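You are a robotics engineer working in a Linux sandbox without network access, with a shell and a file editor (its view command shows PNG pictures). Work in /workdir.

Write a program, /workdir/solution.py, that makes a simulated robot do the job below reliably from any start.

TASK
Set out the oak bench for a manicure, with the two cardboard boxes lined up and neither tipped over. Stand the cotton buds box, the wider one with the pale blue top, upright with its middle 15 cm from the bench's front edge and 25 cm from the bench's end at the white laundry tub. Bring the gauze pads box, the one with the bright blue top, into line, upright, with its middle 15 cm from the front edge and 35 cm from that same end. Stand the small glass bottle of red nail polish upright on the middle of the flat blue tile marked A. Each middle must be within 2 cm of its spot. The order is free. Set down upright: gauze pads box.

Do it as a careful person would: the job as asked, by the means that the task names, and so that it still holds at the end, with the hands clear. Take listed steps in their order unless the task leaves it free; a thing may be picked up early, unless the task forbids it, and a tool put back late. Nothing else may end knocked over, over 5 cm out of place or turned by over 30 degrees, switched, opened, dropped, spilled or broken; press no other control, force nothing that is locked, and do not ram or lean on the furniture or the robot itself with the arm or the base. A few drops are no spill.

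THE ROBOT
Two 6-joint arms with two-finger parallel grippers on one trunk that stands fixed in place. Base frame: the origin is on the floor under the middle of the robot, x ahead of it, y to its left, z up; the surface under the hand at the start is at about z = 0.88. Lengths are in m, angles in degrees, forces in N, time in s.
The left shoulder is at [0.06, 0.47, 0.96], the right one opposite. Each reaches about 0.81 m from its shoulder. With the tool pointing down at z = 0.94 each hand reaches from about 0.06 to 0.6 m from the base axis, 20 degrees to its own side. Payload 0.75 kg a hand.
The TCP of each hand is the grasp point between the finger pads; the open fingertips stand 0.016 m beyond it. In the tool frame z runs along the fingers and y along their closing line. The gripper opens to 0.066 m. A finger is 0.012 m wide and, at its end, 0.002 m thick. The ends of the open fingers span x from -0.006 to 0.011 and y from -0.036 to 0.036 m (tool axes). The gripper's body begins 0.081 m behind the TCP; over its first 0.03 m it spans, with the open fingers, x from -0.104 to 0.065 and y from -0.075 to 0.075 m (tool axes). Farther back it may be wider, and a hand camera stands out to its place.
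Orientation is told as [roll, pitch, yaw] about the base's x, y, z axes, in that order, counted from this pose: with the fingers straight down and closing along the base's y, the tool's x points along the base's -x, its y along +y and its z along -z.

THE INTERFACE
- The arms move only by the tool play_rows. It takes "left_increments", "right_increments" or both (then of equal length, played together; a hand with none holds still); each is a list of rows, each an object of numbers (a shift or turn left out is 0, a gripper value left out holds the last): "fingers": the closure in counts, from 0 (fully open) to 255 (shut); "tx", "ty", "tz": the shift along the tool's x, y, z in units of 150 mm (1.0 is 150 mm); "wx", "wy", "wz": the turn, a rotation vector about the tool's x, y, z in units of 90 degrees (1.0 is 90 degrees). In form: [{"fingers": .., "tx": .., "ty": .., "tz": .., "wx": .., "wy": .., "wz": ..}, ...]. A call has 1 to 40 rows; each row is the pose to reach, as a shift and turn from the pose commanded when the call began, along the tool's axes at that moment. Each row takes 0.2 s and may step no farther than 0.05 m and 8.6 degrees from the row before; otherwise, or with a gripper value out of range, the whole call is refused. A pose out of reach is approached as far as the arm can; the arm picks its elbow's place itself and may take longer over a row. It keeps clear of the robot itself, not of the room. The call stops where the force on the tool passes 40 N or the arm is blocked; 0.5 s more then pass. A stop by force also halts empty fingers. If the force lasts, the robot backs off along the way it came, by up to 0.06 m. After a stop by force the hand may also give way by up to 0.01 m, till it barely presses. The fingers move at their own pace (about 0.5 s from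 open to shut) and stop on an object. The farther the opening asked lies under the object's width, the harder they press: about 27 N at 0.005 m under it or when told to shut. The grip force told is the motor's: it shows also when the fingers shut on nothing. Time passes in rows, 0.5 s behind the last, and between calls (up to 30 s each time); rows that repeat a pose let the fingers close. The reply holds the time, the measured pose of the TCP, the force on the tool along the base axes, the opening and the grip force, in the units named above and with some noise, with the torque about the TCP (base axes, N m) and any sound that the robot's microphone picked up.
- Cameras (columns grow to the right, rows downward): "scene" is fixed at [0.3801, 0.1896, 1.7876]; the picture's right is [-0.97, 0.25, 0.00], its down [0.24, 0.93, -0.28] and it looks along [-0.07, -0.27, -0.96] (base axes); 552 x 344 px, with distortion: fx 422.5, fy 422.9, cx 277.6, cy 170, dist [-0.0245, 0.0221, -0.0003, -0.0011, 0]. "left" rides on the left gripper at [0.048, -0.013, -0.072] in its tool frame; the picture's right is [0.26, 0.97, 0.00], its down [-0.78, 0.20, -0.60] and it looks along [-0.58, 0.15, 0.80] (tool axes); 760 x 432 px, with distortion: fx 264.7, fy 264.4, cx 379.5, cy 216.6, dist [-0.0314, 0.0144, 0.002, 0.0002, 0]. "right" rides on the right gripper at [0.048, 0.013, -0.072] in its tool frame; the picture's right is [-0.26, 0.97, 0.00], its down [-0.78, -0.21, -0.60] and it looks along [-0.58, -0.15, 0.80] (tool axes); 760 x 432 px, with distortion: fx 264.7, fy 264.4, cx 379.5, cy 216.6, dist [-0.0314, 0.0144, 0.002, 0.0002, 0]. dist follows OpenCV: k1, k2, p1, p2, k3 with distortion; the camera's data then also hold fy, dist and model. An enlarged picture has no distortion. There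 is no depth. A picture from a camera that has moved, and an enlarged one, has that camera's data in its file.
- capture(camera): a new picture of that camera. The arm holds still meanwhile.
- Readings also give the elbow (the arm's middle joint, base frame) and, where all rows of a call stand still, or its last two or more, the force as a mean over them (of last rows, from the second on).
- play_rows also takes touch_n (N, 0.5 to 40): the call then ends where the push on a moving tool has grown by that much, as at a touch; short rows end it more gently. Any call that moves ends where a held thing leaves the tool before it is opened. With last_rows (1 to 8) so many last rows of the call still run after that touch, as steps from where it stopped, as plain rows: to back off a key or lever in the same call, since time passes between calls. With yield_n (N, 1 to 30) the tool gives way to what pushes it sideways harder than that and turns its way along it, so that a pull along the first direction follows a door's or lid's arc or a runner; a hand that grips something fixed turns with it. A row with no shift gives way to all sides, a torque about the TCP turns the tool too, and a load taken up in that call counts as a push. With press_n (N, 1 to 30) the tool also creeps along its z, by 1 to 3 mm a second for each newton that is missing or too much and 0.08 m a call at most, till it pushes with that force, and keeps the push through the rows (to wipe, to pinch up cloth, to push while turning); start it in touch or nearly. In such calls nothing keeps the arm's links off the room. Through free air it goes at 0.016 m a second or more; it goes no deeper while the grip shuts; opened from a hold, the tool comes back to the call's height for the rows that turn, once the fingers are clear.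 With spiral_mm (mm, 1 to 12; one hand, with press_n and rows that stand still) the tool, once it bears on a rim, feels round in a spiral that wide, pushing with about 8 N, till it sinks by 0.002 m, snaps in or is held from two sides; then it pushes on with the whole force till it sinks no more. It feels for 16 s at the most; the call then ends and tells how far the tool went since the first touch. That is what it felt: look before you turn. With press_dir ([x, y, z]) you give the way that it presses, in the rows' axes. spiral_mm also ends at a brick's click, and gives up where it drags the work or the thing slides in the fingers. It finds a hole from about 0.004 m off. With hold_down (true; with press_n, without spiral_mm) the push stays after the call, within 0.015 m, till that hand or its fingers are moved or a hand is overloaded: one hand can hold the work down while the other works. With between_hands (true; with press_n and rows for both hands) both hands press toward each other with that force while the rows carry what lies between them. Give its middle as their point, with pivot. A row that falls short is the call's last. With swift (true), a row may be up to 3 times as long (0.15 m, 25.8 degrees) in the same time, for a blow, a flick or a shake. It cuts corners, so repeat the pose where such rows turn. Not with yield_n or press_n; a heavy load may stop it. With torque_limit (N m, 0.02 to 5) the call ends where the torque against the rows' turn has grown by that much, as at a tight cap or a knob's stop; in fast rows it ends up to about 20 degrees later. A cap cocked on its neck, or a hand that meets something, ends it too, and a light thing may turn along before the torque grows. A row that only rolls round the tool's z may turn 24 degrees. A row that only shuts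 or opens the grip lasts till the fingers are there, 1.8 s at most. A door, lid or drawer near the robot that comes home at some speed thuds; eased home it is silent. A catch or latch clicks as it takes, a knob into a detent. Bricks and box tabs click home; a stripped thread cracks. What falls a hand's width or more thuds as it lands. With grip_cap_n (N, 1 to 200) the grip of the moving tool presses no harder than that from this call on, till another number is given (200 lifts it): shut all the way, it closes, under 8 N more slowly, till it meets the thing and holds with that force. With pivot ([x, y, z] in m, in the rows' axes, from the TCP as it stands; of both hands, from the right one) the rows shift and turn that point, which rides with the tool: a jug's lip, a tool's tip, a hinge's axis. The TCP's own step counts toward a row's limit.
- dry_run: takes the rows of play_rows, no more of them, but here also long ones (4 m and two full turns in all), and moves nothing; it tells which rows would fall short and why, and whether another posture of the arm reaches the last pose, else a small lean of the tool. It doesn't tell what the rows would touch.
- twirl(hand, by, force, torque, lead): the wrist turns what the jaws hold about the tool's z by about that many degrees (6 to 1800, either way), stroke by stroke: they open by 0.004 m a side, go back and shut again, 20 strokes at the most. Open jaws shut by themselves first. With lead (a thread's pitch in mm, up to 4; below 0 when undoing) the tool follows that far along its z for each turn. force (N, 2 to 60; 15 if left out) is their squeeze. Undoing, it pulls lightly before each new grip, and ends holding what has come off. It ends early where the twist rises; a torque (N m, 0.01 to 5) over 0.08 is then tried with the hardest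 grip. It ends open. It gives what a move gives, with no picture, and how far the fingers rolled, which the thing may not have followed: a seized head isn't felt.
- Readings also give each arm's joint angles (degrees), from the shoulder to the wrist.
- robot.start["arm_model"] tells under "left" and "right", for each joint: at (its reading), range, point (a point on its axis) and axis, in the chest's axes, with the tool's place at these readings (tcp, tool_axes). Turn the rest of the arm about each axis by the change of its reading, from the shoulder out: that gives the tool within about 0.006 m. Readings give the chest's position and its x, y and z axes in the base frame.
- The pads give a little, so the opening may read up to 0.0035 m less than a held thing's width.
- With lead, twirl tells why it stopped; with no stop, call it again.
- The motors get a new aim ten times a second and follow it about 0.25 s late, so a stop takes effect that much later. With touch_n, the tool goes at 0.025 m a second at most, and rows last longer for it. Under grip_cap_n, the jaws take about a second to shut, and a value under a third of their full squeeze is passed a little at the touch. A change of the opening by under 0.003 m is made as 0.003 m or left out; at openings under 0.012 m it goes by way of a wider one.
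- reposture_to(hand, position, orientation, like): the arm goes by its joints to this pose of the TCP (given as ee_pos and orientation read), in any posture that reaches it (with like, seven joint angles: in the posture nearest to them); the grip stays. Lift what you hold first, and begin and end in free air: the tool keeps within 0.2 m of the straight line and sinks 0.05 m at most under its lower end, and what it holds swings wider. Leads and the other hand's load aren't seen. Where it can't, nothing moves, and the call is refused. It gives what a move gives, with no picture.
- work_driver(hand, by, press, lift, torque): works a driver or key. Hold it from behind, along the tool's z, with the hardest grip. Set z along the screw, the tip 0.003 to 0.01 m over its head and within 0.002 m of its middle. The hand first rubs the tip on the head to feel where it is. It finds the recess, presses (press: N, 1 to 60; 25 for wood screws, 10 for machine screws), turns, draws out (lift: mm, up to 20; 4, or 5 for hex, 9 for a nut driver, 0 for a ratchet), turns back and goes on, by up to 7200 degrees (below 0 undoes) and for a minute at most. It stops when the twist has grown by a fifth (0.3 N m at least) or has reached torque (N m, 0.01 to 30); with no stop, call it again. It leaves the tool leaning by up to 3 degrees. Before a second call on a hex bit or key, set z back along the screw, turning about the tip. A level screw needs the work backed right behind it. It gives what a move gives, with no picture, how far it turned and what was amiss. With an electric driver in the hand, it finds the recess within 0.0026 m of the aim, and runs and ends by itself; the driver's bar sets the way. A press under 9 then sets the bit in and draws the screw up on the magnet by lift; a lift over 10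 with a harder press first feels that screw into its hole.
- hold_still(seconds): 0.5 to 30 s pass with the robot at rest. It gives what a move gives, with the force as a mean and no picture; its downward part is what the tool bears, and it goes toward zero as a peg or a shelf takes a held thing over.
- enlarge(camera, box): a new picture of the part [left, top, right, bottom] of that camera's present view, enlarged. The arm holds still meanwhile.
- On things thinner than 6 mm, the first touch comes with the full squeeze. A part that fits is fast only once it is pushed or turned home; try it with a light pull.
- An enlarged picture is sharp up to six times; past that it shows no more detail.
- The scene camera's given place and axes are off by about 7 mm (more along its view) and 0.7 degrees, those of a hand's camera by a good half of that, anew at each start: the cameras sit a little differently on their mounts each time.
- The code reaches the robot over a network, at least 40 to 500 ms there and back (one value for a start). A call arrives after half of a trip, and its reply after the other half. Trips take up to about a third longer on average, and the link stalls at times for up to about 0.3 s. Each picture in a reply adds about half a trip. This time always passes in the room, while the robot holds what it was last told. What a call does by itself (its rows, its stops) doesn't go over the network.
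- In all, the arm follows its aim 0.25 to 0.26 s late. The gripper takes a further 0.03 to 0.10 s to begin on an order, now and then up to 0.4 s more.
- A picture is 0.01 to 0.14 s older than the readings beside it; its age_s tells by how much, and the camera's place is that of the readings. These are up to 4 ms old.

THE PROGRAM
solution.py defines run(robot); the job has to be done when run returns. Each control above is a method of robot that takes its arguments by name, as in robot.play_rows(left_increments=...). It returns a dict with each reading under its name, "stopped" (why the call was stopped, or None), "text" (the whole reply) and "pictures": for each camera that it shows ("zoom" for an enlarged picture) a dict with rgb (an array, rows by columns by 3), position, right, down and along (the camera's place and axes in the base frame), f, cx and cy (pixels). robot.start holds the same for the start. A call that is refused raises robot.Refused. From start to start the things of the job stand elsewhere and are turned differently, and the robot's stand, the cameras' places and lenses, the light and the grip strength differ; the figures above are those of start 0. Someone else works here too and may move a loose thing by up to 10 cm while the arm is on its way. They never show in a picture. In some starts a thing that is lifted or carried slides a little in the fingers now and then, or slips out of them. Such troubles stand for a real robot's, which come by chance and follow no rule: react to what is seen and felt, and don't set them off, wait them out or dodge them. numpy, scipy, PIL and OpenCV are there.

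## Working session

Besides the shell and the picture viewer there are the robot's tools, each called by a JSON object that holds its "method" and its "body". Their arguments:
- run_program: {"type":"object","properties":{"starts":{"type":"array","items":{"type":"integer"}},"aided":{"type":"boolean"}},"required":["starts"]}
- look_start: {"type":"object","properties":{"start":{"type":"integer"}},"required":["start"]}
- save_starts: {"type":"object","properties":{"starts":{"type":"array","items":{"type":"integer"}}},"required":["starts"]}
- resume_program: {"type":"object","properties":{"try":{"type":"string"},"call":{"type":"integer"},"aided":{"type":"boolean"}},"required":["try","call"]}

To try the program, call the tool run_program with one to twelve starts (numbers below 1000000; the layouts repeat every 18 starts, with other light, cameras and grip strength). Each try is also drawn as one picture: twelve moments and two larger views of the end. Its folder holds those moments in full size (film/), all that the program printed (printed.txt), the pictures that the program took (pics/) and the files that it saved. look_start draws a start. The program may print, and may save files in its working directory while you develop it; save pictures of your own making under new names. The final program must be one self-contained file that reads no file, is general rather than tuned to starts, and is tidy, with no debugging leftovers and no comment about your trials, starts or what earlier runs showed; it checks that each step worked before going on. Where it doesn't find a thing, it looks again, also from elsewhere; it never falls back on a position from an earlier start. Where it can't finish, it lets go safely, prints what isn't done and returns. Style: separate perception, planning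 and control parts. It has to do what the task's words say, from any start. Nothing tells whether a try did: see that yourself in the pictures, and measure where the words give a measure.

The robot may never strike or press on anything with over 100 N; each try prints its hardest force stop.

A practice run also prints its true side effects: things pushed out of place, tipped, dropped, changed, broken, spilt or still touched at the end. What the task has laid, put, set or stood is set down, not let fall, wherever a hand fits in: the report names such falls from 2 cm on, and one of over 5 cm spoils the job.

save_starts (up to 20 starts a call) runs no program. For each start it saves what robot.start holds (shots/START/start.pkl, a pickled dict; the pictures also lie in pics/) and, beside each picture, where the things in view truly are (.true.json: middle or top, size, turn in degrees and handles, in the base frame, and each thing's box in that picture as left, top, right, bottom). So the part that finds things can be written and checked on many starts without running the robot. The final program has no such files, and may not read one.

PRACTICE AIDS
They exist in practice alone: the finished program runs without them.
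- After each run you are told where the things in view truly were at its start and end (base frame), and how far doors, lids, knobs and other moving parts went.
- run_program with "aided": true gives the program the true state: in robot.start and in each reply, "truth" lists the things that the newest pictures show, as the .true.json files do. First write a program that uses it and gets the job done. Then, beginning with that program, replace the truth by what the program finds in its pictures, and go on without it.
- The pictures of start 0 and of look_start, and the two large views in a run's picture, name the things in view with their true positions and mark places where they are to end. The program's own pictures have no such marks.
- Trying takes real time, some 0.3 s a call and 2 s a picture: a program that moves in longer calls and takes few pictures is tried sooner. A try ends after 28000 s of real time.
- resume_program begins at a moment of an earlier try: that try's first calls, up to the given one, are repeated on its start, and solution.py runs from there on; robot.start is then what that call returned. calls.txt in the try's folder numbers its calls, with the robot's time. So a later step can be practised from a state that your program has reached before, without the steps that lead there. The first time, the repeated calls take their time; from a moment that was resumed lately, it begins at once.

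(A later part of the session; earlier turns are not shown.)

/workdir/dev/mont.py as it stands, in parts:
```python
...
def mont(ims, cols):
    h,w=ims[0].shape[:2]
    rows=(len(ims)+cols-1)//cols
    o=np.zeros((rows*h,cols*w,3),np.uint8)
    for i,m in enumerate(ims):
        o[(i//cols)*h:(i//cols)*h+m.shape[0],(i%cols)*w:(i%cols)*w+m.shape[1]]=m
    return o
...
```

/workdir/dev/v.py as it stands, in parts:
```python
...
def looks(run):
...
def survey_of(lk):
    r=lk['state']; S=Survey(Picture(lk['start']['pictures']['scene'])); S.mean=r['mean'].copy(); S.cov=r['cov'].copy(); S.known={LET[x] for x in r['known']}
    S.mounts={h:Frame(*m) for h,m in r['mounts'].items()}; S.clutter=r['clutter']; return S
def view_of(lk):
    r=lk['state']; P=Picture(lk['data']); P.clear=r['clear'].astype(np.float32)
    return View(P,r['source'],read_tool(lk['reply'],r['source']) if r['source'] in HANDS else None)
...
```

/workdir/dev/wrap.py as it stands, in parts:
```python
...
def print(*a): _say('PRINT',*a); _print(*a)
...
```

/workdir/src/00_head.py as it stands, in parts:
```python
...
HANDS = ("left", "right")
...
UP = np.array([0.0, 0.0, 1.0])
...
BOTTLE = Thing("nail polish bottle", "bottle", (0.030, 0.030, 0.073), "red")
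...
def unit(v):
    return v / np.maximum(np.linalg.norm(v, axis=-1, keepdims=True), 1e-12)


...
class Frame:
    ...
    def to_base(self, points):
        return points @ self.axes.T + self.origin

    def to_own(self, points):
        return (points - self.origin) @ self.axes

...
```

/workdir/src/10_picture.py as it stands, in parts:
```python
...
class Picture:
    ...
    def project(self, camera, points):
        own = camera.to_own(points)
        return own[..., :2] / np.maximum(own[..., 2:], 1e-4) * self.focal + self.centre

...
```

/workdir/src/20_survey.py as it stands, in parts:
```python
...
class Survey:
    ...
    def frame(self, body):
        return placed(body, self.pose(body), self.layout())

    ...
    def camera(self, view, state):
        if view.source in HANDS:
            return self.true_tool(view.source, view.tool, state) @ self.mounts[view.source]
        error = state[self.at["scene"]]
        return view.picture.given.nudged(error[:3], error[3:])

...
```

```bash
cd /workdir && ls runs/009_start8 runs/009_start8/pics | head -100; cat runs/009_start8/trace.txt | cut -c1-220 | head -90
```

```text
runs/009_start8:
calls.txt
film
film.png
log.pkl
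pics
printed.txt
solution.py
trace.txt

runs/009_start8/pics:
000_left.json
000_left.png
000_right.json
000_right.png
000_scene.json
000_scene.png
006_scene.json
006_scene.png
007_zoom.json
007_zoom.png
010_left.json
010_left.png
012_left.json
012_left.png
015_left.json
015_left.png
019_left.json
019_left.png
020_scene.json
020_scene.png
022_left.json
022_left.png
023_scene.json
023_scene.png
025_left.json
025_left.png
026_scene.json
026_scene.png
037_scene.json
037_scene.png
038_zoom.json
038_zoom.png
040_right.json
040_right.png
044_right.json
044_right.png
048_right.json
048_right.png
052_left.json
052_left.png
055_left.json
055_left.png
057_left.json
057_left.png
061_left.json
061_left.png
062_scene.json
062_scene.png
064_left.json
064_left.png
065_scene.json
065_scene.png
073_scene.json
073_scene.png
074_zoom.json
074_zoom.png
077_left.json
077_left.png
079_left.json
079_left.png
081_left.json
081_left.png
085_left.json
085_left.png
086_scene.json
086_scene.png
088_left.json
088_left.png
089_scene.json
089_scene.png
091_left.json
091_left.png
092_scene.json
092_scene.png
099_scene.json
099_scene.png
100_zoom.json
100_zoom.png
102_right.json
102_right.png
104_right.json
104_right.png
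107_right.json
107_right.png
110_right.json
110_right.png
112_scene.json
112_scene.png
114_right.json
  look0 scene EFct cost12 e[-2.6, -0.5, 10.5][-0.3, 0.1, -0.0] B(0.223,-0.351,0) c(0.401,0.158,92) t(0.594,0.081,15)
  look1 left cgt cost8 e[0.8, 2.3, 0.8][0.4, 0.4, -0.6] B(0.217,-0.360,0) c(0.395,0.147,90) g(0.351,0.289,90) t(0.586,0.070,15)
  look2 right Ebc cost9 e[-0.6, 2.7, -0.4][1.2, -2.4, 1.4] B(0.217,-0.361,0) c(0.395,0.145,90) g(0.352,0.287,90) b(0.512,-0.053,13) t(0.586,0.068,15)
SURVEY_BENCH
  #1 repo l n0 t1.8 p[0.3554, 0.2198, 1.0454] o[0.4, 0.7, -0.1] F[0.1, 0.0, 4.6] w0.066 g0.1  
  #2 play l n13 t5.1 p[0.3004, 0.5008, 1.1209] o[0.1, -0.1, -0.1] F[1.4, 0.5, -7.7] w0.066 g0.1  
     err [0.4, 0.8, 0.9] [0.1, -0.1, -0.1]
  #3 repo r n0 t6.0 p[0.3304, -0.1279, 1.0445] o[-0.7, 0.5, -0.1] F[0.4, -0.2, 4.9] w0.066 g0.1  
  #4 play r n14 t9.5 p[0.2798, -0.4184, 1.1187] o[-0.1, 0.4, 0.1] F[10.6, 3.8, 6.7] w0.066 g0.1  
     err [-0.2, 1.6, -1.3] [-0.1, 0.4, 0.1]
  look3 scene EFcgt cost20 e[-3.1, -4.0, 12.1][-0.7, 0.4, -0.1] B(0.216,-0.366,0) c(0.395,0.144,91) g(0.350,0.284,90) b(0.512,-0.053,12) t(0.587,0.067,15)
  look4 scene bcgt cost12 e[-3.3, -5.4, 16.4][-0.6, 0.5, -0.2] B(0.215,-0.366,0) c(0.393,0.143,90) g(0.349,0.285,90) b(0.512,-0.054,11) t(0.585,0.066,16)
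PLAN nail polish bottle left lean50 grip[0.0, 0.0, 59.0] [ 0.512 -0.054 -0.859]->[ 0.585  0.066 -0.656] cost2.0 True
PICK
  #7 play l n23 t15.6 p[0.4649, -0.0013, 1.0073] o[0.0, -50.2, -48.7] F[2.4, -0.6, 6.3] w0.066 g0.2  
     err [-1.4, 0.2, -2.2] [0.2, 0.3, -0.2]
  look5 left Ebt cost6 e[1.5, -1.9, -2.6][0.9, -0.5, -0.2] B(0.214,-0.365,0) c(0.393,0.144,90) g(0.349,0.286,90) b(0.511,-0.053,23) t(0.586,0.067,17)
  #9 play l n6 t17.9 p[0.481, -0.0196, 0.9819] o[-1.7, -50.1, -47.6] F[-11.3, 12.0, -0.4] w0.066 g0.1  
     err [-1.3, -0.2, -3.3] [0.1, 0.2, 0.1]
  look6 left Ebt cost7 e[1.7, -1.8, -2.1][0.9, -0.5, -0.4] B(0.214,-0.365,0) c(0.394,0.144,90) g(0.350,0.286,90) b(0.512,-0.053,22) t(0.587,0.068,17)
  #11 play l n8 t20.6 p[0.5114, -0.0513, 0.9407] o[-1.3, -50.0, -47.7] F[-14.7, 17.5, -1.7] w0.066 g0.1  
     err [1.5, 0.3, -0.4] [0.3, 0.1, 0.1]
  look7 left Eb cost1 e[1.4, -1.3, -0.6][1.2, -0.5, -0.4] B(0.214,-0.366,0) c(0.394,0.144,90) g(0.350,0.286,90) b(0.512,-0.054,21) t(0.587,0.067,17)
  #13 play l n2 t25.5 p[0.5122, -0.0512, 0.9402] o[-1.6, -50.0, -47.4] F[-9.8, 10.7, -0.2] w0.017 g8.7  
CARRY
  #14 play l n7 t27.6 p[0.5105, -0.0521, 0.9631] o[-1.9, -49.5, -47.1] F[1.2, -0.9, -9.2] w0.017 g8.3  
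     err [-0.0, 0.5, -7.1] [0.2, 0.5, 0.1]
  look8 left E cost0 e[1.4, -1.3, -0.6][1.1, -0.4, -0.4] B(0.214,-0.366,0) c(0.394,0.144,90) g(0.350,0.286,90) t(0.587,0.067,17)
  look9 scene EF cost7 e[-6.6, -6.2, 17.8][-0.6, 0.4, -0.2] B(0.215,-0.366,0) c(0.394,0.144,90) g(0.350,0.286,90) t(0.587,0.067,17)
  #17 play l n10 t31.0 p[0.5483, 0.0308, 0.9701] o[-1.3, -49.9, -40.4] F[-10.1, 9.4, -0.3] w0.0174 g9.9  
     err [-0.4, -0.2, -0.0] [0.1, -0.1, -0.1]
  look10 left Et cost1 e[2.4, -1.0, -1.4][0.9, -0.2, -0.3] B(0.214,-0.366,0) c(0.394,0.144,90) g(0.349,0.286,90) t(0.587,0.067,17)
  look11 scene EFc cost11 e[-6.7, -5.4, 18.0][-0.6, 0.4, -0.1] B(0.215,-0.367,0) c(0.394,0.146,95) g(0.349,0.286,90) t(0.587,0.067,17)
  #20 play l n7 t34.0 p[0.5839, 0.0681, 0.9702] o[-1.2, -49.7, -36.3] F[-6.2, 4.7, 1.0] w0.0174 g9.3  
     err [-0.7, 0.1, -0.8] [0.0, 0.1, -0.1]
  look12 left E cost0 e[2.3, -1.1, -1.3][0.8, -0.2, -0.3] B(0.215,-0.367,0) c(0.394,0.146,95) g(0.349,0.286,90) t(0.587,0.067,17)
  look13 scene EFc cost12 e[-6.5, -4.7, 18.7][-0.7, 0.4, -0.1] B(0.215,-0.368,0) c(0.395,0.144,91) g(0.349,0.285,90) t(0.587,0.067,17)
SET_DOWN
  #23 play l n5 t36.4 p[0.5855, 0.068, 0.9695] o[-1.4, -50.3, -35.8] F[2.8, -2.4, 8.5] w0.0174 g9.5  
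     err [0.7, 0.1, 5.7] [-0.5, -0.2, 0.3]
  #24 play l n2 t37.5 p[0.586, 0.0681, 0.9694] o[-1.1, -50.5, -36.0] F[1.6, -2.7, 7.9] w0.0174 g9.2  
     err [1.2, 0.2, 5.6] [-0.5, -0.5, 0.3]
  #25 play l n2 t38.5 p[0.586, 0.0682, 0.9693] o[-1.5, -50.5, -35.7] F[-5.8, 3.9, 4.2] w0.0174 g9.4  
     err [1.2, 0.3, 5.5] [-0.7, -0.4, 0.3]
  #26 play l n8 t40.9 p[0.5878, 0.0674, 0.9692] o[-1.1, -51.8, -36.1] F[4.5, -2.4, 11.6] w0.0174 g9.3  
     err [3.0, -0.5, 17.4] [-1.3, -1.6, 0.2]
LET_GO
  #27 play l n2 t42.9 p[0.5881, 0.0674, 0.9696] o[-1.4, -51.9, -36.0] F[8.3, -5.4, 1.9] w0.066 g0.1  {'left hand out of reach, approached as far as the arm can': "row 1 (row 1: the arm can't take that pose from this post
PRINT Trying again: the left arm stopped short (out of reach).
LET_GO
  #28 repo l n0 t43.8 p[0.5878, 0.0678, 0.9645] o[-1.3, -51.4, -36.0] F[2.0, -1.7, 4.8] w0.066 g0.0  
  #29 play l n10 t46.5 p[0.5327, 0.1107, 1.0383] o[-1.8, -52.1, -35.7] F[14.4, -11.0, -0.9] w0.066 g0.0  
     err [0.6, -0.1, -0.3] [-0.3, -0.0, -0.0]
SURVEY_BENCH
  #30 play l n19 t51.0 p[0.2993, 0.5004, 1.1218] o[-0.1, -0.4, 0.0] F[0.6, -1.2, -7.7] w0.066 g0.0  
     err [-0.7, 0.4, 1.8] [-0.1, -0.4, -0.0]
  look14 scene EFcg cost16 e[-6.2, -4.0, 19.7][-0.8, 0.4, -0.1] B(0.215,-0.368,0) c(0.394,0.144,91) g(0.349,0.286,90) b(0.587,0.067,-38)
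  look15 scene cgt cost9 e[-5.1, -4.5, 19.4][-0.7, 0.5, -0.1] B(0.214,-0.368,0) c(0.393,0.143,91) g(0.348,0.286,90) b(0.587,0.067,-38) t(0.626,0.088,56)
  #33 play r n15 t55.4 p[0.3293, -0.2509, 1.1208] o[0.1, 0.3, -70.1] F[-11.0, -10.1, -11.3] w0.066 g0.1  
     err [-0.7, -0.9, 0.8] [0.3, 0.0, -0.1]
  look16 right EF cost2 e[0.8, 1.1, 1.6][-0.4, -3.3, 1.3] B(0.214,-0.367,0) c(0.393,0.144,90) g(0.348,0.286,90) t(0.626,0.088,56)
  #35 play r n15 t59.5 p[0.28, -0.4212, 1.1199] o[-0.2, 0.2, 0.0] F[10.9, 4.5, 7.0] w0.066 g0.1  
     err [0.0, -1.2, -0.1] [-0.2, 0.2, 0.0]
  #36 play r n13 t62.8 p[0.2998, -0.1484, 1.1197] o[0.0, -0.1, 0.2] F[-10.6, -16.2, -13.0] w0.066 g0.0  
     err [-0.2, 1.6, -0.3] [0.0, -0.1, 0.2]
  look17 right Ec cost6 e[-2.3, 2.8, 3.5][0.9, -1.8, 1.0] B(0.214,-0.367,0) c(0.393,0.143,90) g(0.349,0.286,90) t(0.627,0.088,56)
  #38 play r n13 t66.4 p[0.28, -0.4207, 1.1199] o[0.2, -0.2, -0.1] F[11.6, 4.1, 8.0] w0.066 g0.0  
     err [0.0, -0.7, -0.1] [0.2, -0.2, -0.1]
  #39 play r n14 t69.9 p[0.3602, -0.2008, 1.1198] o[0.0, 0.0, 59.9] F[-13.8, -12.0, -12.6] w0.066 g0.0  
     err [0.2, -0.8, -0.2] [0.0, 0.0, -0.1]
  look18 right EFbct cost15 e[-1.3, 3.8, 3.6][-0.3, -3.1, 1.3] B(0.214,-0.367,0) c(0.394,0.144,90) g(0.349,0.286,90) b(0.595,0.064,-4) t(0.627,0.088,57)
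  #41 play r n14 t73.8 p[0.2789, -0.4188, 1.12] o[-0.2, 0.2, 0.2] F[10.5, 4.2, 6.4] w0.066 g0.1  
     err [-1.1, 1.2, 0.0] [-0.2, 0.2, 0.2]
PLAN nail polish bottle left lean50 grip[0.0, 0.0, 59.0] [ 0.595  0.064 -0.649]->[ 0.627  0.088 -0.593] cost1.8 True
PICK
  #42 play l n20 t78.6 p[0.5369, 0.1058, 1.0131] o[-1.7, -50.3, -35.5] F[1.4, -1.7, 6.2] w0.066 g0.0  
     err [-1.6, -0.9, 1.5] [-0.2, 0.2, 0.1]
  look19 left Ebt cost8 e[1.5, 0.7, -1.7][0.7, -0.4, -0.6] B(0.213,-0.366,0) c(0.394,0.143,90) g(0.350,0.286,90) b(0.594,0.061,-20) t(0.627,0.088,57)
  #44 play l n6 t80.8 p[0.559, 0.0869, 0.9844] o[-1.5, -50.0, -35.1] F[-12.8, 10.7, -0.2] w0.066 g0.1  
     err [0.4, 1.4, 0.0] [-0.1, 0.2, 0.3]
  look20 left Ebt cost6 e[1.1, 0.6, -2.0][0.9, -0.4, -0.7] B(0.213,-0.366,-0) c(0.394,0.143,90) g(0.350,0.286,90) b(0.594,0.060,-20) t(0.628,0.088,57)
  #46 play l n8 t83.5 p[0.5917, 0.0581, 0.9405] o[-1.9, -50.4, -35.3] F[-15.7, 12.2, 1.3] w0.066 g0.0  
     err [-0.7, -1.6, -0.5] [-0.3, -0.0, -0.3]
  look21 left bt cost3 e[0.6, 0.7, -1.4][0.4, -0.8, -1.5] B(0.213,-0.366,-0) c(0.394,0.143,90) g(0.350,0.286,90) b(0.594,0.060,-19) t(0.628,0.088,57)
  #48 play l n2 t88.3 p[0.5925, 0.058, 0.9407] o[-1.9, -50.5, -35.3] F[-3.6, 3.4, 3.2] w0.0152 g8.6  
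CARRY
  #49 play l n7 t90.5 p[0.592, 0.0582, 0.9651] o[-1.9, -49.9, -35.7] F[0.5, -1.2, -8.4] w0.0152 g7.9  
     err [-1.3, -0.9, -5.6] [0.3, 0.5, -0.4]
  look22 left Et cost1 e[0.6, 0.7, -1.3][0.8, -0.5, -1.6] B(0.213,-0.366,-0) c(0.394,0.143,90) g(0.350,0.286,90) t(0.628,0.088,57)
  look23 scene EFc cost12 e[-5.0, -7.0, 19.4][-0.5, 0.5, -0.3] B(0.213,-0.367,0) c(0.395,0.144,91) g(0.350,0.286,90) t(0.628,0.088,57)
```

```bash
cd /workdir/dev && python v.py 009_start8 7 8 10 12 21 22
```

```text
7 {'c': ([0.394, 0.146, 0.92], -90.0), 'g': ([0.351, 0.287, 0.922], -90.0), 'b': ([0.51, -0.05, 0.915], -90.0), 't': ([0.584, 0.069, 0.887], -74.0)}
8 {'c': ([0.394, 0.146, 0.92], -90.0), 'g': ([0.351, 0.287, 0.922], -90.0), 'b': ([0.509, -0.05, 0.939], -90.0), 't': ([0.584, 0.069, 0.887], -74.0)}
10 {'c': ([0.394, 0.146, 0.92], -90.0), 'g': ([0.351, 0.287, 0.922], -90.0), 'b': ([0.552, 0.028, 0.916], -84.0), 't': ([0.584, 0.069, 0.887], -74.0)}
12 {'c': ([0.394, 0.146, 0.92], -90.0), 'g': ([0.351, 0.287, 0.922], -90.0), 'b': ([0.587, 0.066, 0.917], -80.0), 't': ([0.621, 0.09, 0.887], -37.0)}
21 {'c': ([0.394, 0.146, 0.92], -90.0), 'g': ([0.351, 0.287, 0.922], -90.0), 'b': ([0.59, 0.063, 0.915], -79.0), 't': ([0.625, 0.089, 0.887], -32.0)}
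22 {'c': ([0.394, 0.146, 0.92], -90.0), 'g': ([0.351, 0.287, 0.922], -90.0), 'b': ([0.588, 0.063, 0.94], -85.0), 't': ([0.625, 0.088, 0.887], -31.0)}
```

View /workdir/dev/t.png

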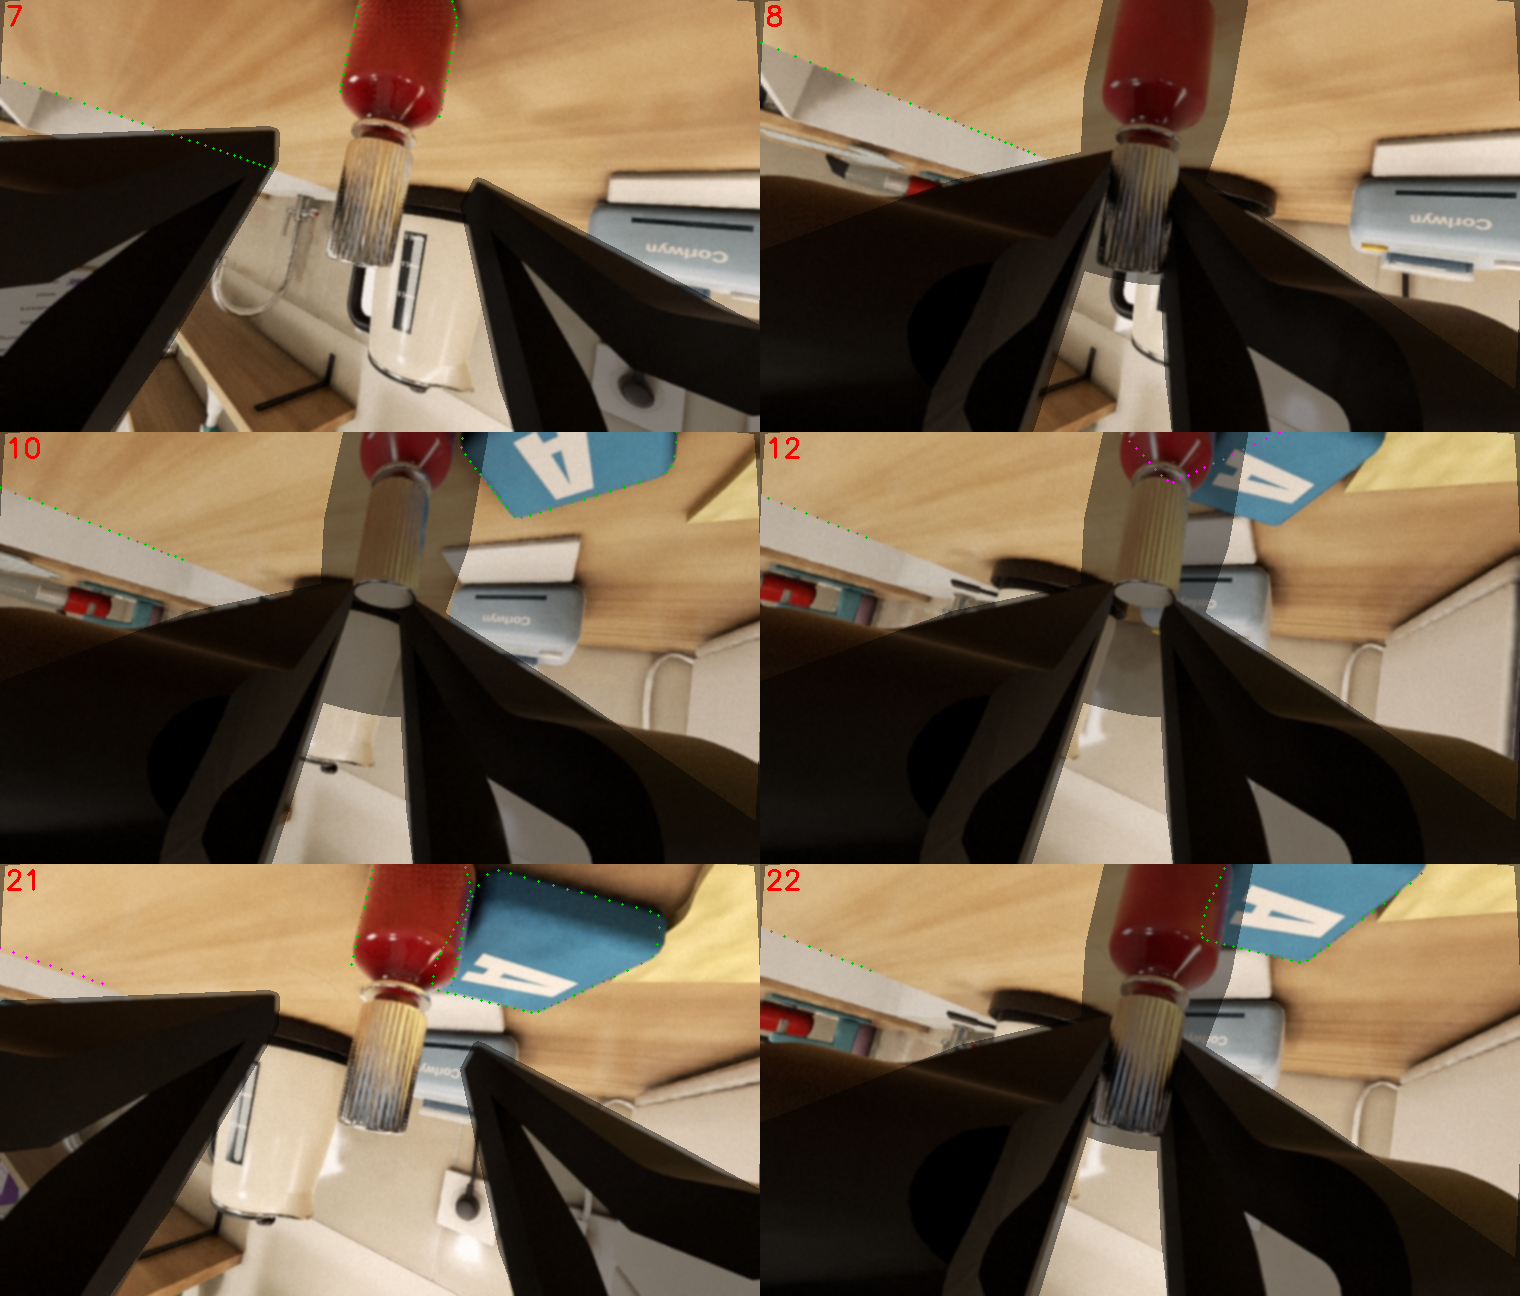

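```bash
cd /workdir/dev && cat > held.py <<'EOF'
from v import *
def held_looks(run):
    LK=looks(run); out=[]
    for i,lk in enumerate(LK):
        s=lk['state']['source']
        if s in HANDS and lk['reply'][s+'_grip_width']<.05: out.append((i,lk))
    return out
if __name__=='__main__':
    for run in sys.argv[1:]:
        print(run,[(i,lk['state']['source'][0],lk['reply'][lk['state']['source']+'_grip_width']) for i,lk in held_looks(run)])
EOF
python held.py 008_start0 008_start1 008_start6 009_start2 009_start3 009_start4 009_start8 009_start11 009_start16; grep -h PLAN ../runs/00[89]*/trace.txt | cut -c1-150
```

```text
008_start0 [(7, 'r', 0.0177), (13, 'r', 0.0388), (24, 'l', 0.0388)]
008_start1 [(7, 'r', 0.0177), (12, 'r', 0.0391), (51, 'l', 0.0388)]
008_start6 [(7, 'r', 0.0176), (24, 'r', 0.0389), (29, 'l', 0.0389)]
009_start2 [(7, 'r', 0.018), (9, 'r', 0.018), (11, 'r', 0.018), (17, 'r', 0.0392), (19, 'r', 0.0392), (21, 'r', 0.0392), (27, 'r', 0.0389), (29, 'r', 0.0389), (31, 'r', 0.0389)]
009_start3 [(7, 'r', 0.0178), (9, 'r', 0.0178), (20, 'r', 0.0389), (22, 'r', 0.0389), (24, 'r', 0.0389), (31, 'l', 0.0387), (33, 'l', 0.0387), (35, 'l', 0.0387)]
009_start4 [(7, 'r', 0.0176), (9, 'r', 0.0176), (11, 'r', 0.0176), (20, 'r', 0.0389), (22, 'r', 0.0389), (24, 'r', 0.0389), (30, 'l', 0.0389), (32, 'l', 0.0389), (34, 'l', 0.0389)]
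009_start8 [(8, 'l', 0.017), (10, 'l', 0.0174), (12, 'l', 0.0174), (22, 'l', 0.0152), (24, 'l', 0.0152), (31, 'l', 0.0387), (33, 'l', 0.0387), (35, 'l', 0.0387), (42, 'r', 0.0387), (44, 'r', 0.0387), (46, 'r', 0.0387), (53, 'l', 0.0387), (55, 'l', 0.0387), (57, 'l', 0.0387)]
009_start11 [(7, 'r', 0.0179), (9, 'r', 0.0179), (15, 'l', 0.0163), (17, 'l', 0.0163), (19, 'l', 0.0163), (29, 'l', 0.039), (31, 'l', 0.039), (33, 'l', 0.039), (40, 'r', 0.039), (42, 'r', 0.039), (44, 'r', 0.039), (54, 'l', 0.039), (56, 'l', 0.039), (58, 'l', 0.039)]
009_start16 [(7, 'l', 0.0154), (9, 'l', 0.0154), (11, 'l', 0.0154), (17, 'l', 0.0391), (19, 'l', 0.0391), (21, 'l', 0.0391), (27, 'r', 0.0389), (29, 'r', 0.0389), (35, 'l', 0.0389), (37, 'l', 0.0389), (39, 'l', 0.0389)]
PLAN nail polish bottle right lean40 grip[0.0, 0.0, 59.0] [ 0.492 -0.152  0.634]->[ 0.583 -0.072  0.651] cost1.6 True
PLAN cotton buds box right lean35 grip[0.0, 0.0, 58.0] [0.394 0.038 1.572]->[ 0.36  -0.213  1.568] cost1.7 True
PLAN gauze pads box left lean42 grip[0.0, 0.0, 63.0] [ 0.36   0.174 -1.573]->[ 0.361 -0.107 -1.574] cost2.8 True
PLAN gauze pads box left lean42 grip[0.0, 0.0, 63.0] [ 0.361  0.173 -1.575]->[ 0.362 -0.107 -1.576] cost2.8 True
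PLAN nail polish bottle right lean35 grip[0.0, 0.0, 59.0] [ 0.532 -0.154  0.589]->[ 0.521 -0.069  0.716] cost0.6 True
PLAN cotton buds box right lean42 grip[0.0, 0.0, 58.0] [0.425 0.043 1.574]->[ 0.362 -0.215  1.568] cost2.6 True
PLAN gauze pads box left lean42 grip[0.0, 0.0, 63.0] [ 0.372  0.137 -1.565]->[ 0.362 -0.11  -1.574] cost2.8 True
PLAN gauze pads box left lean42 grip[0.0, 0.0, 63.0] [ 0.372  0.136 -1.564]->[ 0.362 -0.11  -1.573] cost2.8 True
PLAN gauze pads box left lean42 grip[0.0, 0.0, 63.0] [ 0.372  0.135 -1.564]->[ 0.362 -0.109 -1.572] cost2.8 True
PLAN gauze pads box left lean42 grip[0.0, 0.0, 63.0] [ 0.371  0.136 -1.563]->[ 0.362 -0.108 -1.572] cost2.8 True
PLAN gauze pads box left lean42 grip[0.0, 0.0, 63.0] [ 0.371  0.136 -1.563]->[ 0.362 -0.108 -1.573] cost2.7 True
PLAN gauze pads box left lean42 grip[0.0, 0.0, 63.0] [ 0.371  0.136 -1.563]->[ 0.362 -0.108 -1.573] cost2.7 True
PLAN gauze pads box left lean42 grip[0.0, 0.0, 63.0] [ 0.372  0.135 -1.564]->[ 0.362 -0.108 -1.572] cost2.7 True
PLAN gauze pads box left lean42 grip[0.0, 0.0, 63.0] [ 0.371  0.135 -1.562]->[ 0.362 -0.108 -1.572] cost2.7 True
PLAN nail polish bottle right lean25 grip[0.0, 0.0, 59.0] [ 0.522 -0.167  0.58 ]->[ 0.47  -0.07   0.774] cost0.3 True
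PLAN cotton buds box right lean35 grip[-33.0, 0.0, 58.0] [0.411 0.07  1.599]->[ 0.365 -0.214  1.591] cost7.7 True
PLAN cotton buds box right lean35 grip[-33.0, 0.0, 58.0] [0.41  0.069 1.598]->[ 0.364 -0.214  1.59 ] cost7.7 True
PLAN cotton buds box right lean35 grip[-33.0, 0.0, 58.0] [0.41  0.067 1.582]->[ 0.364 -0.215  1.588] cost7.5 True
PLAN gauze pads box left lean42 grip[0.0, 0.0, 63.0] [ 0.354  0.1   -1.568]->[ 0.362 -0.109 -1.553] cost2.6 True
PLAN nail polish bottle right lean35 grip[0.0, 0.0, 59.0] [ 0.553 -0.101  0.642]->[ 0.495 -0.08   0.73 ] cost7.3 False
PLAN nail polish bottle left lean55 grip[0.0, 0.0, 59.0] [ 0.494 -0.077 -0.9  ]->[ 0.63   0.021 -0.668] cost4.1 True
PLAN cotton buds box left lean21 grip[0.0, 0.0, 58.0] [ 0.45   0.113 -1.581]->[ 0.355  0.    -1.582] cost4.2 False
PLAN cotton buds box right lean21 grip[0.0, 0.0, 58.0] [0.354 0.002 1.551]->[ 0.408 -0.165  1.559] cost0.6 True
PLAN gauze pads box left lean42 grip[0.0, 0.0, 63.0] [ 0.443  0.237 -1.576]->[ 0.409 -0.06  -1.583] cost2.6 True
PLAN None
PLAN nail polish bottle left lean50 grip[0.0, 0.0, 59.0] [ 0.55  -0.001 -0.765]->[ 0.642  0.124 -0.536] cost1.6 True
PLAN cotton buds box left lean21 grip[0.0, 0.0, 58.0] [ 0.455  0.181 -1.549]->[ 0.365  0.    -1.558] cost4.3 False
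PLAN cotton buds box right lean21 grip[0.0, 0.0, 58.0] [ 0.369 -0.008  1.569]->[ 0.413 -0.065  1.585] cost0.6 True
PLAN gauze pads box left lean21 grip[0.0, 0.0, 63.0] [ 0.432  0.319 -1.559]->[ 0.411  0.044 -1.556] cost1.0 True
PLAN None
PLAN nail polish bottle right lean30 grip[0.0, 0.0, 59.0] [ 0.513 -0.225  0.495]->[ 0.53  -0.112  0.65 ] cost0.4 True
PLAN cotton buds box right lean28 grip[0.0, 0.0, 58.0] [ 0.41  -0.025  1.586]->[ 0.36  -0.269  1.583] cost1.2 True
PLAN gauze pads box right lean28 grip[0.0, 0.0, 63.0] [0.35  0.057 1.579]->[ 0.359 -0.162  1.582] cost1.4 True
PLAN None
PLAN nail polish bottle right lean30 grip[0.0, 0.0, 59.0] [ 0.498 -0.202  0.549]->[ 0.569 -0.165  0.541] cost0.4 True
PLAN cotton buds box right lean21 grip[0.0, 0.0, 58.0] [ 0.395 -0.016  1.574]->[ 0.358 -0.268  1.571] cost1.1 True
PLAN cotton buds box right lean14 grip[0.0, 0.0, 58.0] [ 0.304 -0.029  1.34 ]->[ 0.358 -0.268  1.57 ] cost0.4 True
PLAN gauze pads box left lean49 grip[-11.0, 0.0, 63.0] [ 0.374  0.113 -1.564]->[ 0.358 -0.16  -1.57 ] cost4.8 True
PLAN None
PLAN nail polish bottle right lean50 grip[0.0, 0.0, 59.0] [ 0.528 -0.15   1.123]->[ 0.607 -0.042  0.664] cost3.0 True
PLAN cotton buds box right lean35 grip[0.0, 0.0, 58.0] [0.411 0.046 1.565]->[ 0.357 -0.214  1.563] cost2.2 True
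PLAN cotton buds box right lean21 grip[0.0, 0.0, 58.0] [0.364 0.004 1.501]->[ 0.357 -0.214  1.563] cost0.7 True
PLAN gauze pads box left lean42 grip[0.0, 0.0, 63.0] [ 0.393  0.186 -1.587]->[ 0.359 -0.109 -1.578] cost2.8 True
PLAN None
PLAN nail polish bottle left lean50 grip[0.0, 0.0, 59.0] [ 0.512 -0.054 -0.859]->[ 0.585  0.066 -0.656] cost2.0 True
PLAN nail polish bottle left lean50 grip[0.0, 0.0, 59.0] [ 0.595  0.064 -0.649]->[ 0.627  0.088 -0.593] cost1.8 True
PLAN cotton buds box left lean14 grip[0.0, 0.0, 58.0] [ 0.394  0.143 -1.562]->[ 0.313  0.    -1.57 ] cost3.9 False
PLAN cotton buds box right lean14 grip[0.0, 0.0, 58.0] [ 0.314 -0.003  1.571]->[ 0.363 -0.121  1.571] cost0.5 True
PLAN gauze pads box left lean28 grip[0.0, 0.0, 63.0] [ 0.35   0.286 -1.572]->[ 0.363 -0.015 -1.571] cost1.1 True
PLAN None
```

```bash
cd /workdir/dev && cat > held2.py <<'EOF'
from held import *
ims=[]
for a in sys.argv[1:]:
    run,i=a.split(':'); lk=looks(run)[int(i)]
    m=np.ascontiguousarray(lk['data']['rgb'][...,::-1]); cv2.putText(m,a,(5,25),0,.8,(0,255,255),2); ims.append(cv2.resize(m,None,fx=.7,fy=.7,interpolation=cv2.INTER_AREA))
cv2.imwrite('t.png',mont(ims,3))
EOF
python held2.py 009_start2:7 009_start2:17 009_start2:27 009_start3:20 009_start3:31 009_start3:35 008_start6:7 008_start6:24 009_start8:31 009_start11:15 009_start16:7 009_start16:39
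```

```text
(no output)
```

View /workdir/dev/t.png

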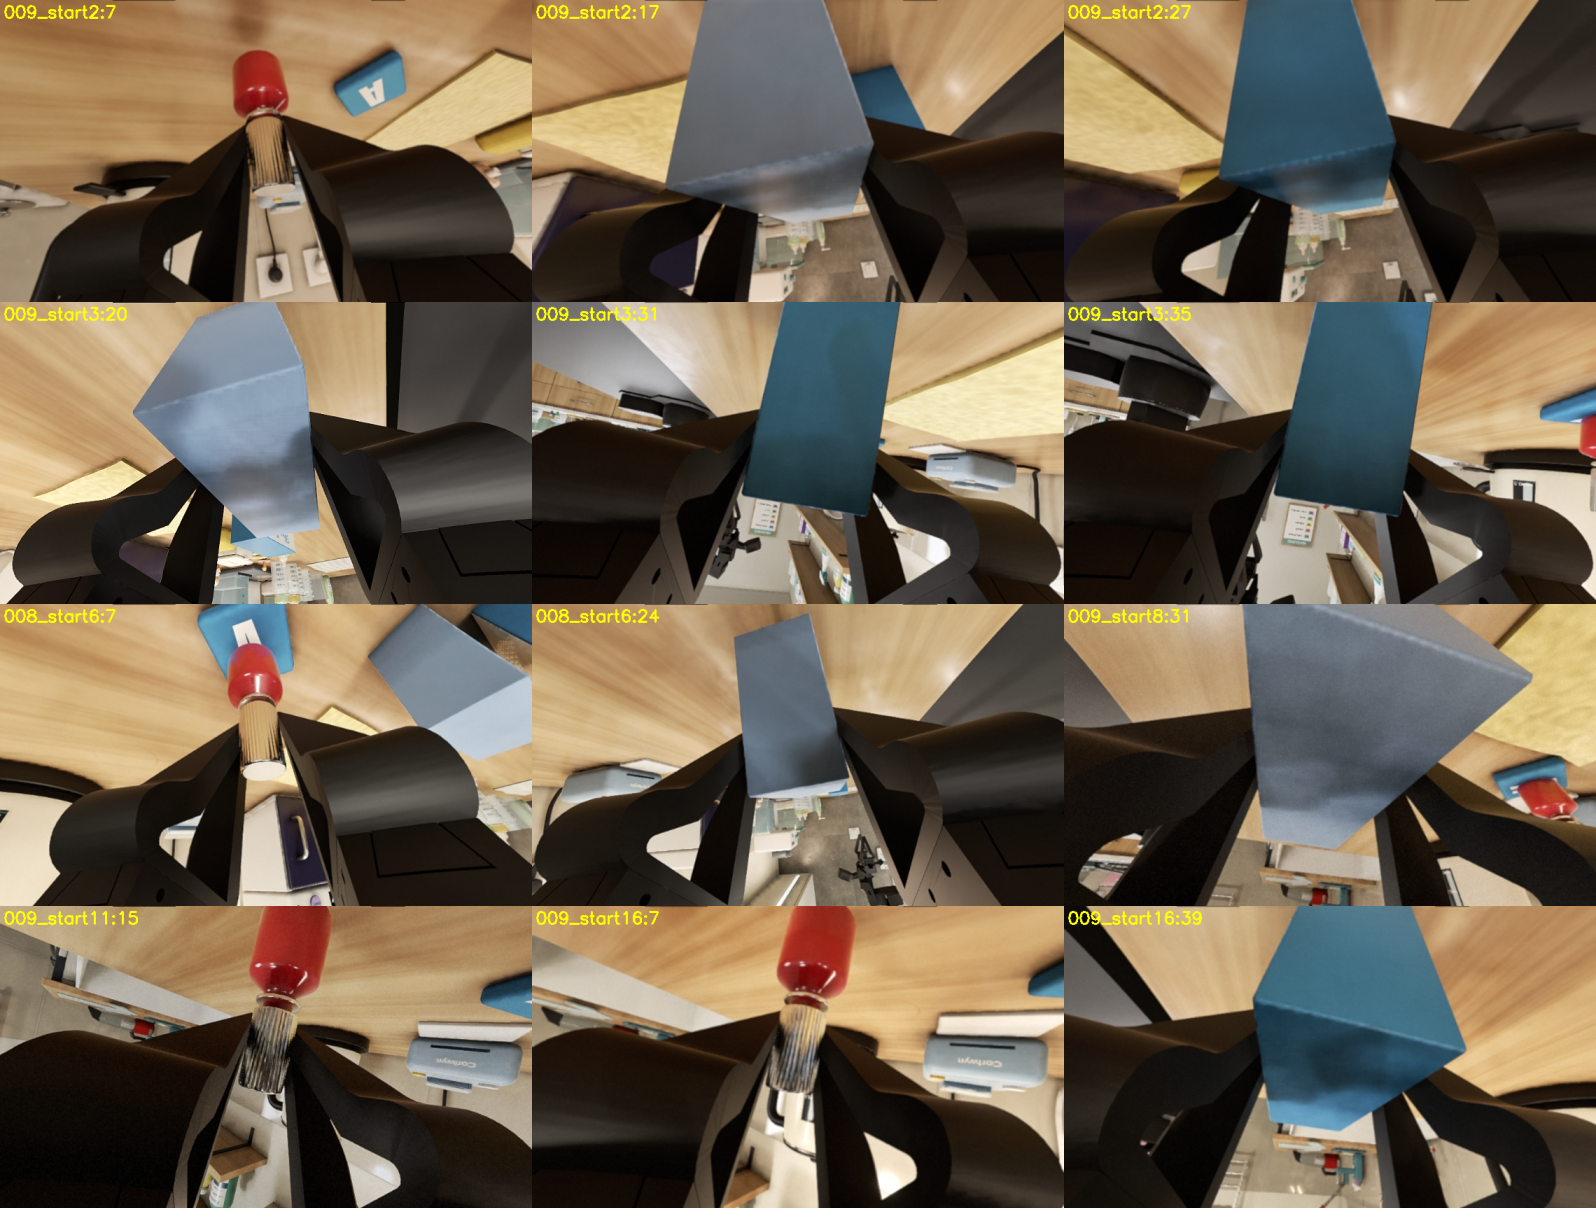

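```bash
cd /workdir/dev && cat > prof.py <<'EOF'
from v import *
import matplotlib; matplotlib.use('Agg'); import matplotlib.pyplot as plt
plt.figure(figsize=(6,9))
for run,i in [('009_start8',6),('009_start8',7),('009_start16',5),('009_start16',6),('009_start11',14),('009_start11',13),('009_start4',6),('009_start2',6)]:
    lk=looks(run)[i]; S=survey_of(lk); v=view_of(lk); P=v.picture; cam=S.camera(v,S.mean); F=S.frame(BOTTLE)
    red=(P.cues['red']>.5).astype(np.uint8)
    n,lab,st,_=cv2.connectedComponentsWithStats(red); u=P.project(cam,F.to_base(UP*.02)).astype(int); k=lab[max(u[1],2),u[0]]
    cs,_=cv2.findContours((lab==k).astype(np.uint8),cv2.RETR_EXTERNAL,cv2.CHAIN_APPROX_NONE); c=cs[0][:,0].astype(float); c=c[c[:,1]>2]
    d=unit(np.c_[(c-P.centre)/P.focal,np.ones(len(c))])@cam.axes.T@F.axes; e=F.to_own(cam.origin)
    t=-(d[:,:2]@e[:2])/np.sum(d[:,:2]**2,1); p=e+t[:,None]*d
    sgn=np.sign(p[:,0]*e[1]-p[:,1]*e[0])
    plt.plot(sgn*np.hypot(p[:,0],p[:,1])*1e3,p[:,2]*1e3,'.',ms=2,label=f'{run}:{i} eye {np.hypot(*e[:2]):.3f},{e[2]:.3f}')
plt.legend(fontsize=7); plt.axis('equal'); plt.grid(); plt.savefig('t.png',dpi=100)
EOF
python prof.py
```

```text
Traceback (most recent call last):
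  File "/workdir/dev/prof.py", line 2, in <module>
    import matplotlib; matplotlib.use('Agg'); import matplotlib.pyplot as plt
    ^^^^^^^^^^^^^^^^^
ModuleNotFoundError: No module named 'matplotlib'
```

View /workdir/dev/t.png

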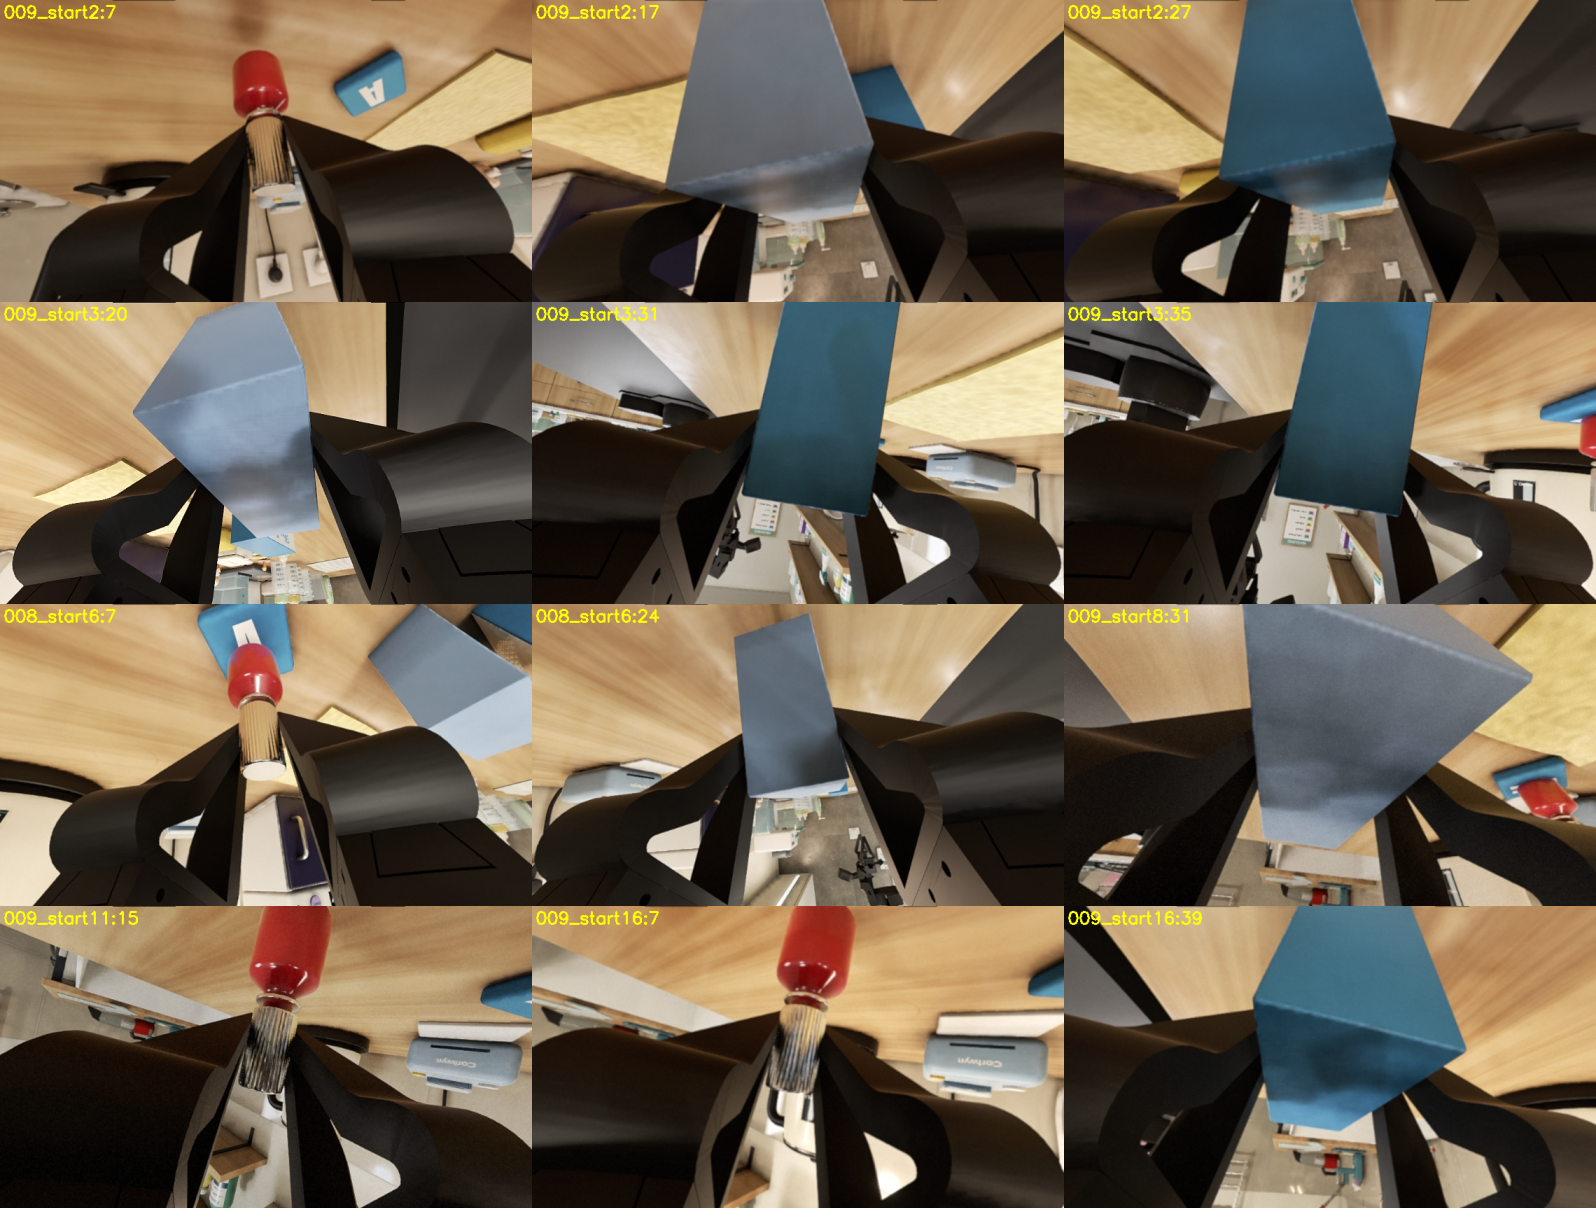

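```bash
cd /workdir/dev && python - <<'EOF'
import re
s=open('prof.py').read()
s=s.replace("import matplotlib; matplotlib.use('Agg'); import matplotlib.pyplot as plt\nplt.figure(figsize=(6,9))\n","im=np.full((700,600,3),255,np.uint8); rng=np.random.default_rng(1)\nfor z in range(-5,50,5): cv2.line(im,(0,620-z*12),(600,620-z*12),(220,220,220)); cv2.putText(im,str(z),(2,620-z*12),0,.5,(0,0,0))\nfor r in range(-20,21,5): cv2.line(im,(300+r*12,0),(300+r*12,700),(220,220,220))\n")
s=re.sub(r"    plt.plot.*\n.*\n","    col=rng.integers(0,220,3).tolist(); print(run,i,e*1e3,col)\n    for a,b in zip(sgn*np.hypot(p[:,0],p[:,1])*12e3,p[:,2]*12e3): cv2.circle(im,(int(300+a),int(620-b)),2,col,-1)\ncv2.imwrite('t.png',im)\n",s)
open('prof.py','w').write(s)
EOF
python prof.py
```

```text
009_start8 6 [-49.1 108.3 108.4] [104, 112, 166]
009_start8 7 [-33.8  67.8  69. ] [209, 7, 31]
009_start16 5 [-84.3  87.8 110.6] [181, 208, 54]
009_start16 6 [-58.3  52.2  70.2] [68, 191, 93]
009_start11 14 [20.5 78.1 61.3] [60, 182, 56]
009_start11 13 [ 40.5 120.9 102. ] [90, 141, 120]
009_start4 6 [-67.6 -51.5  70.6] [18, 6, 190]
009_start2 6 [-70.2 -37.8  94.9] [165, 184, 118]
```

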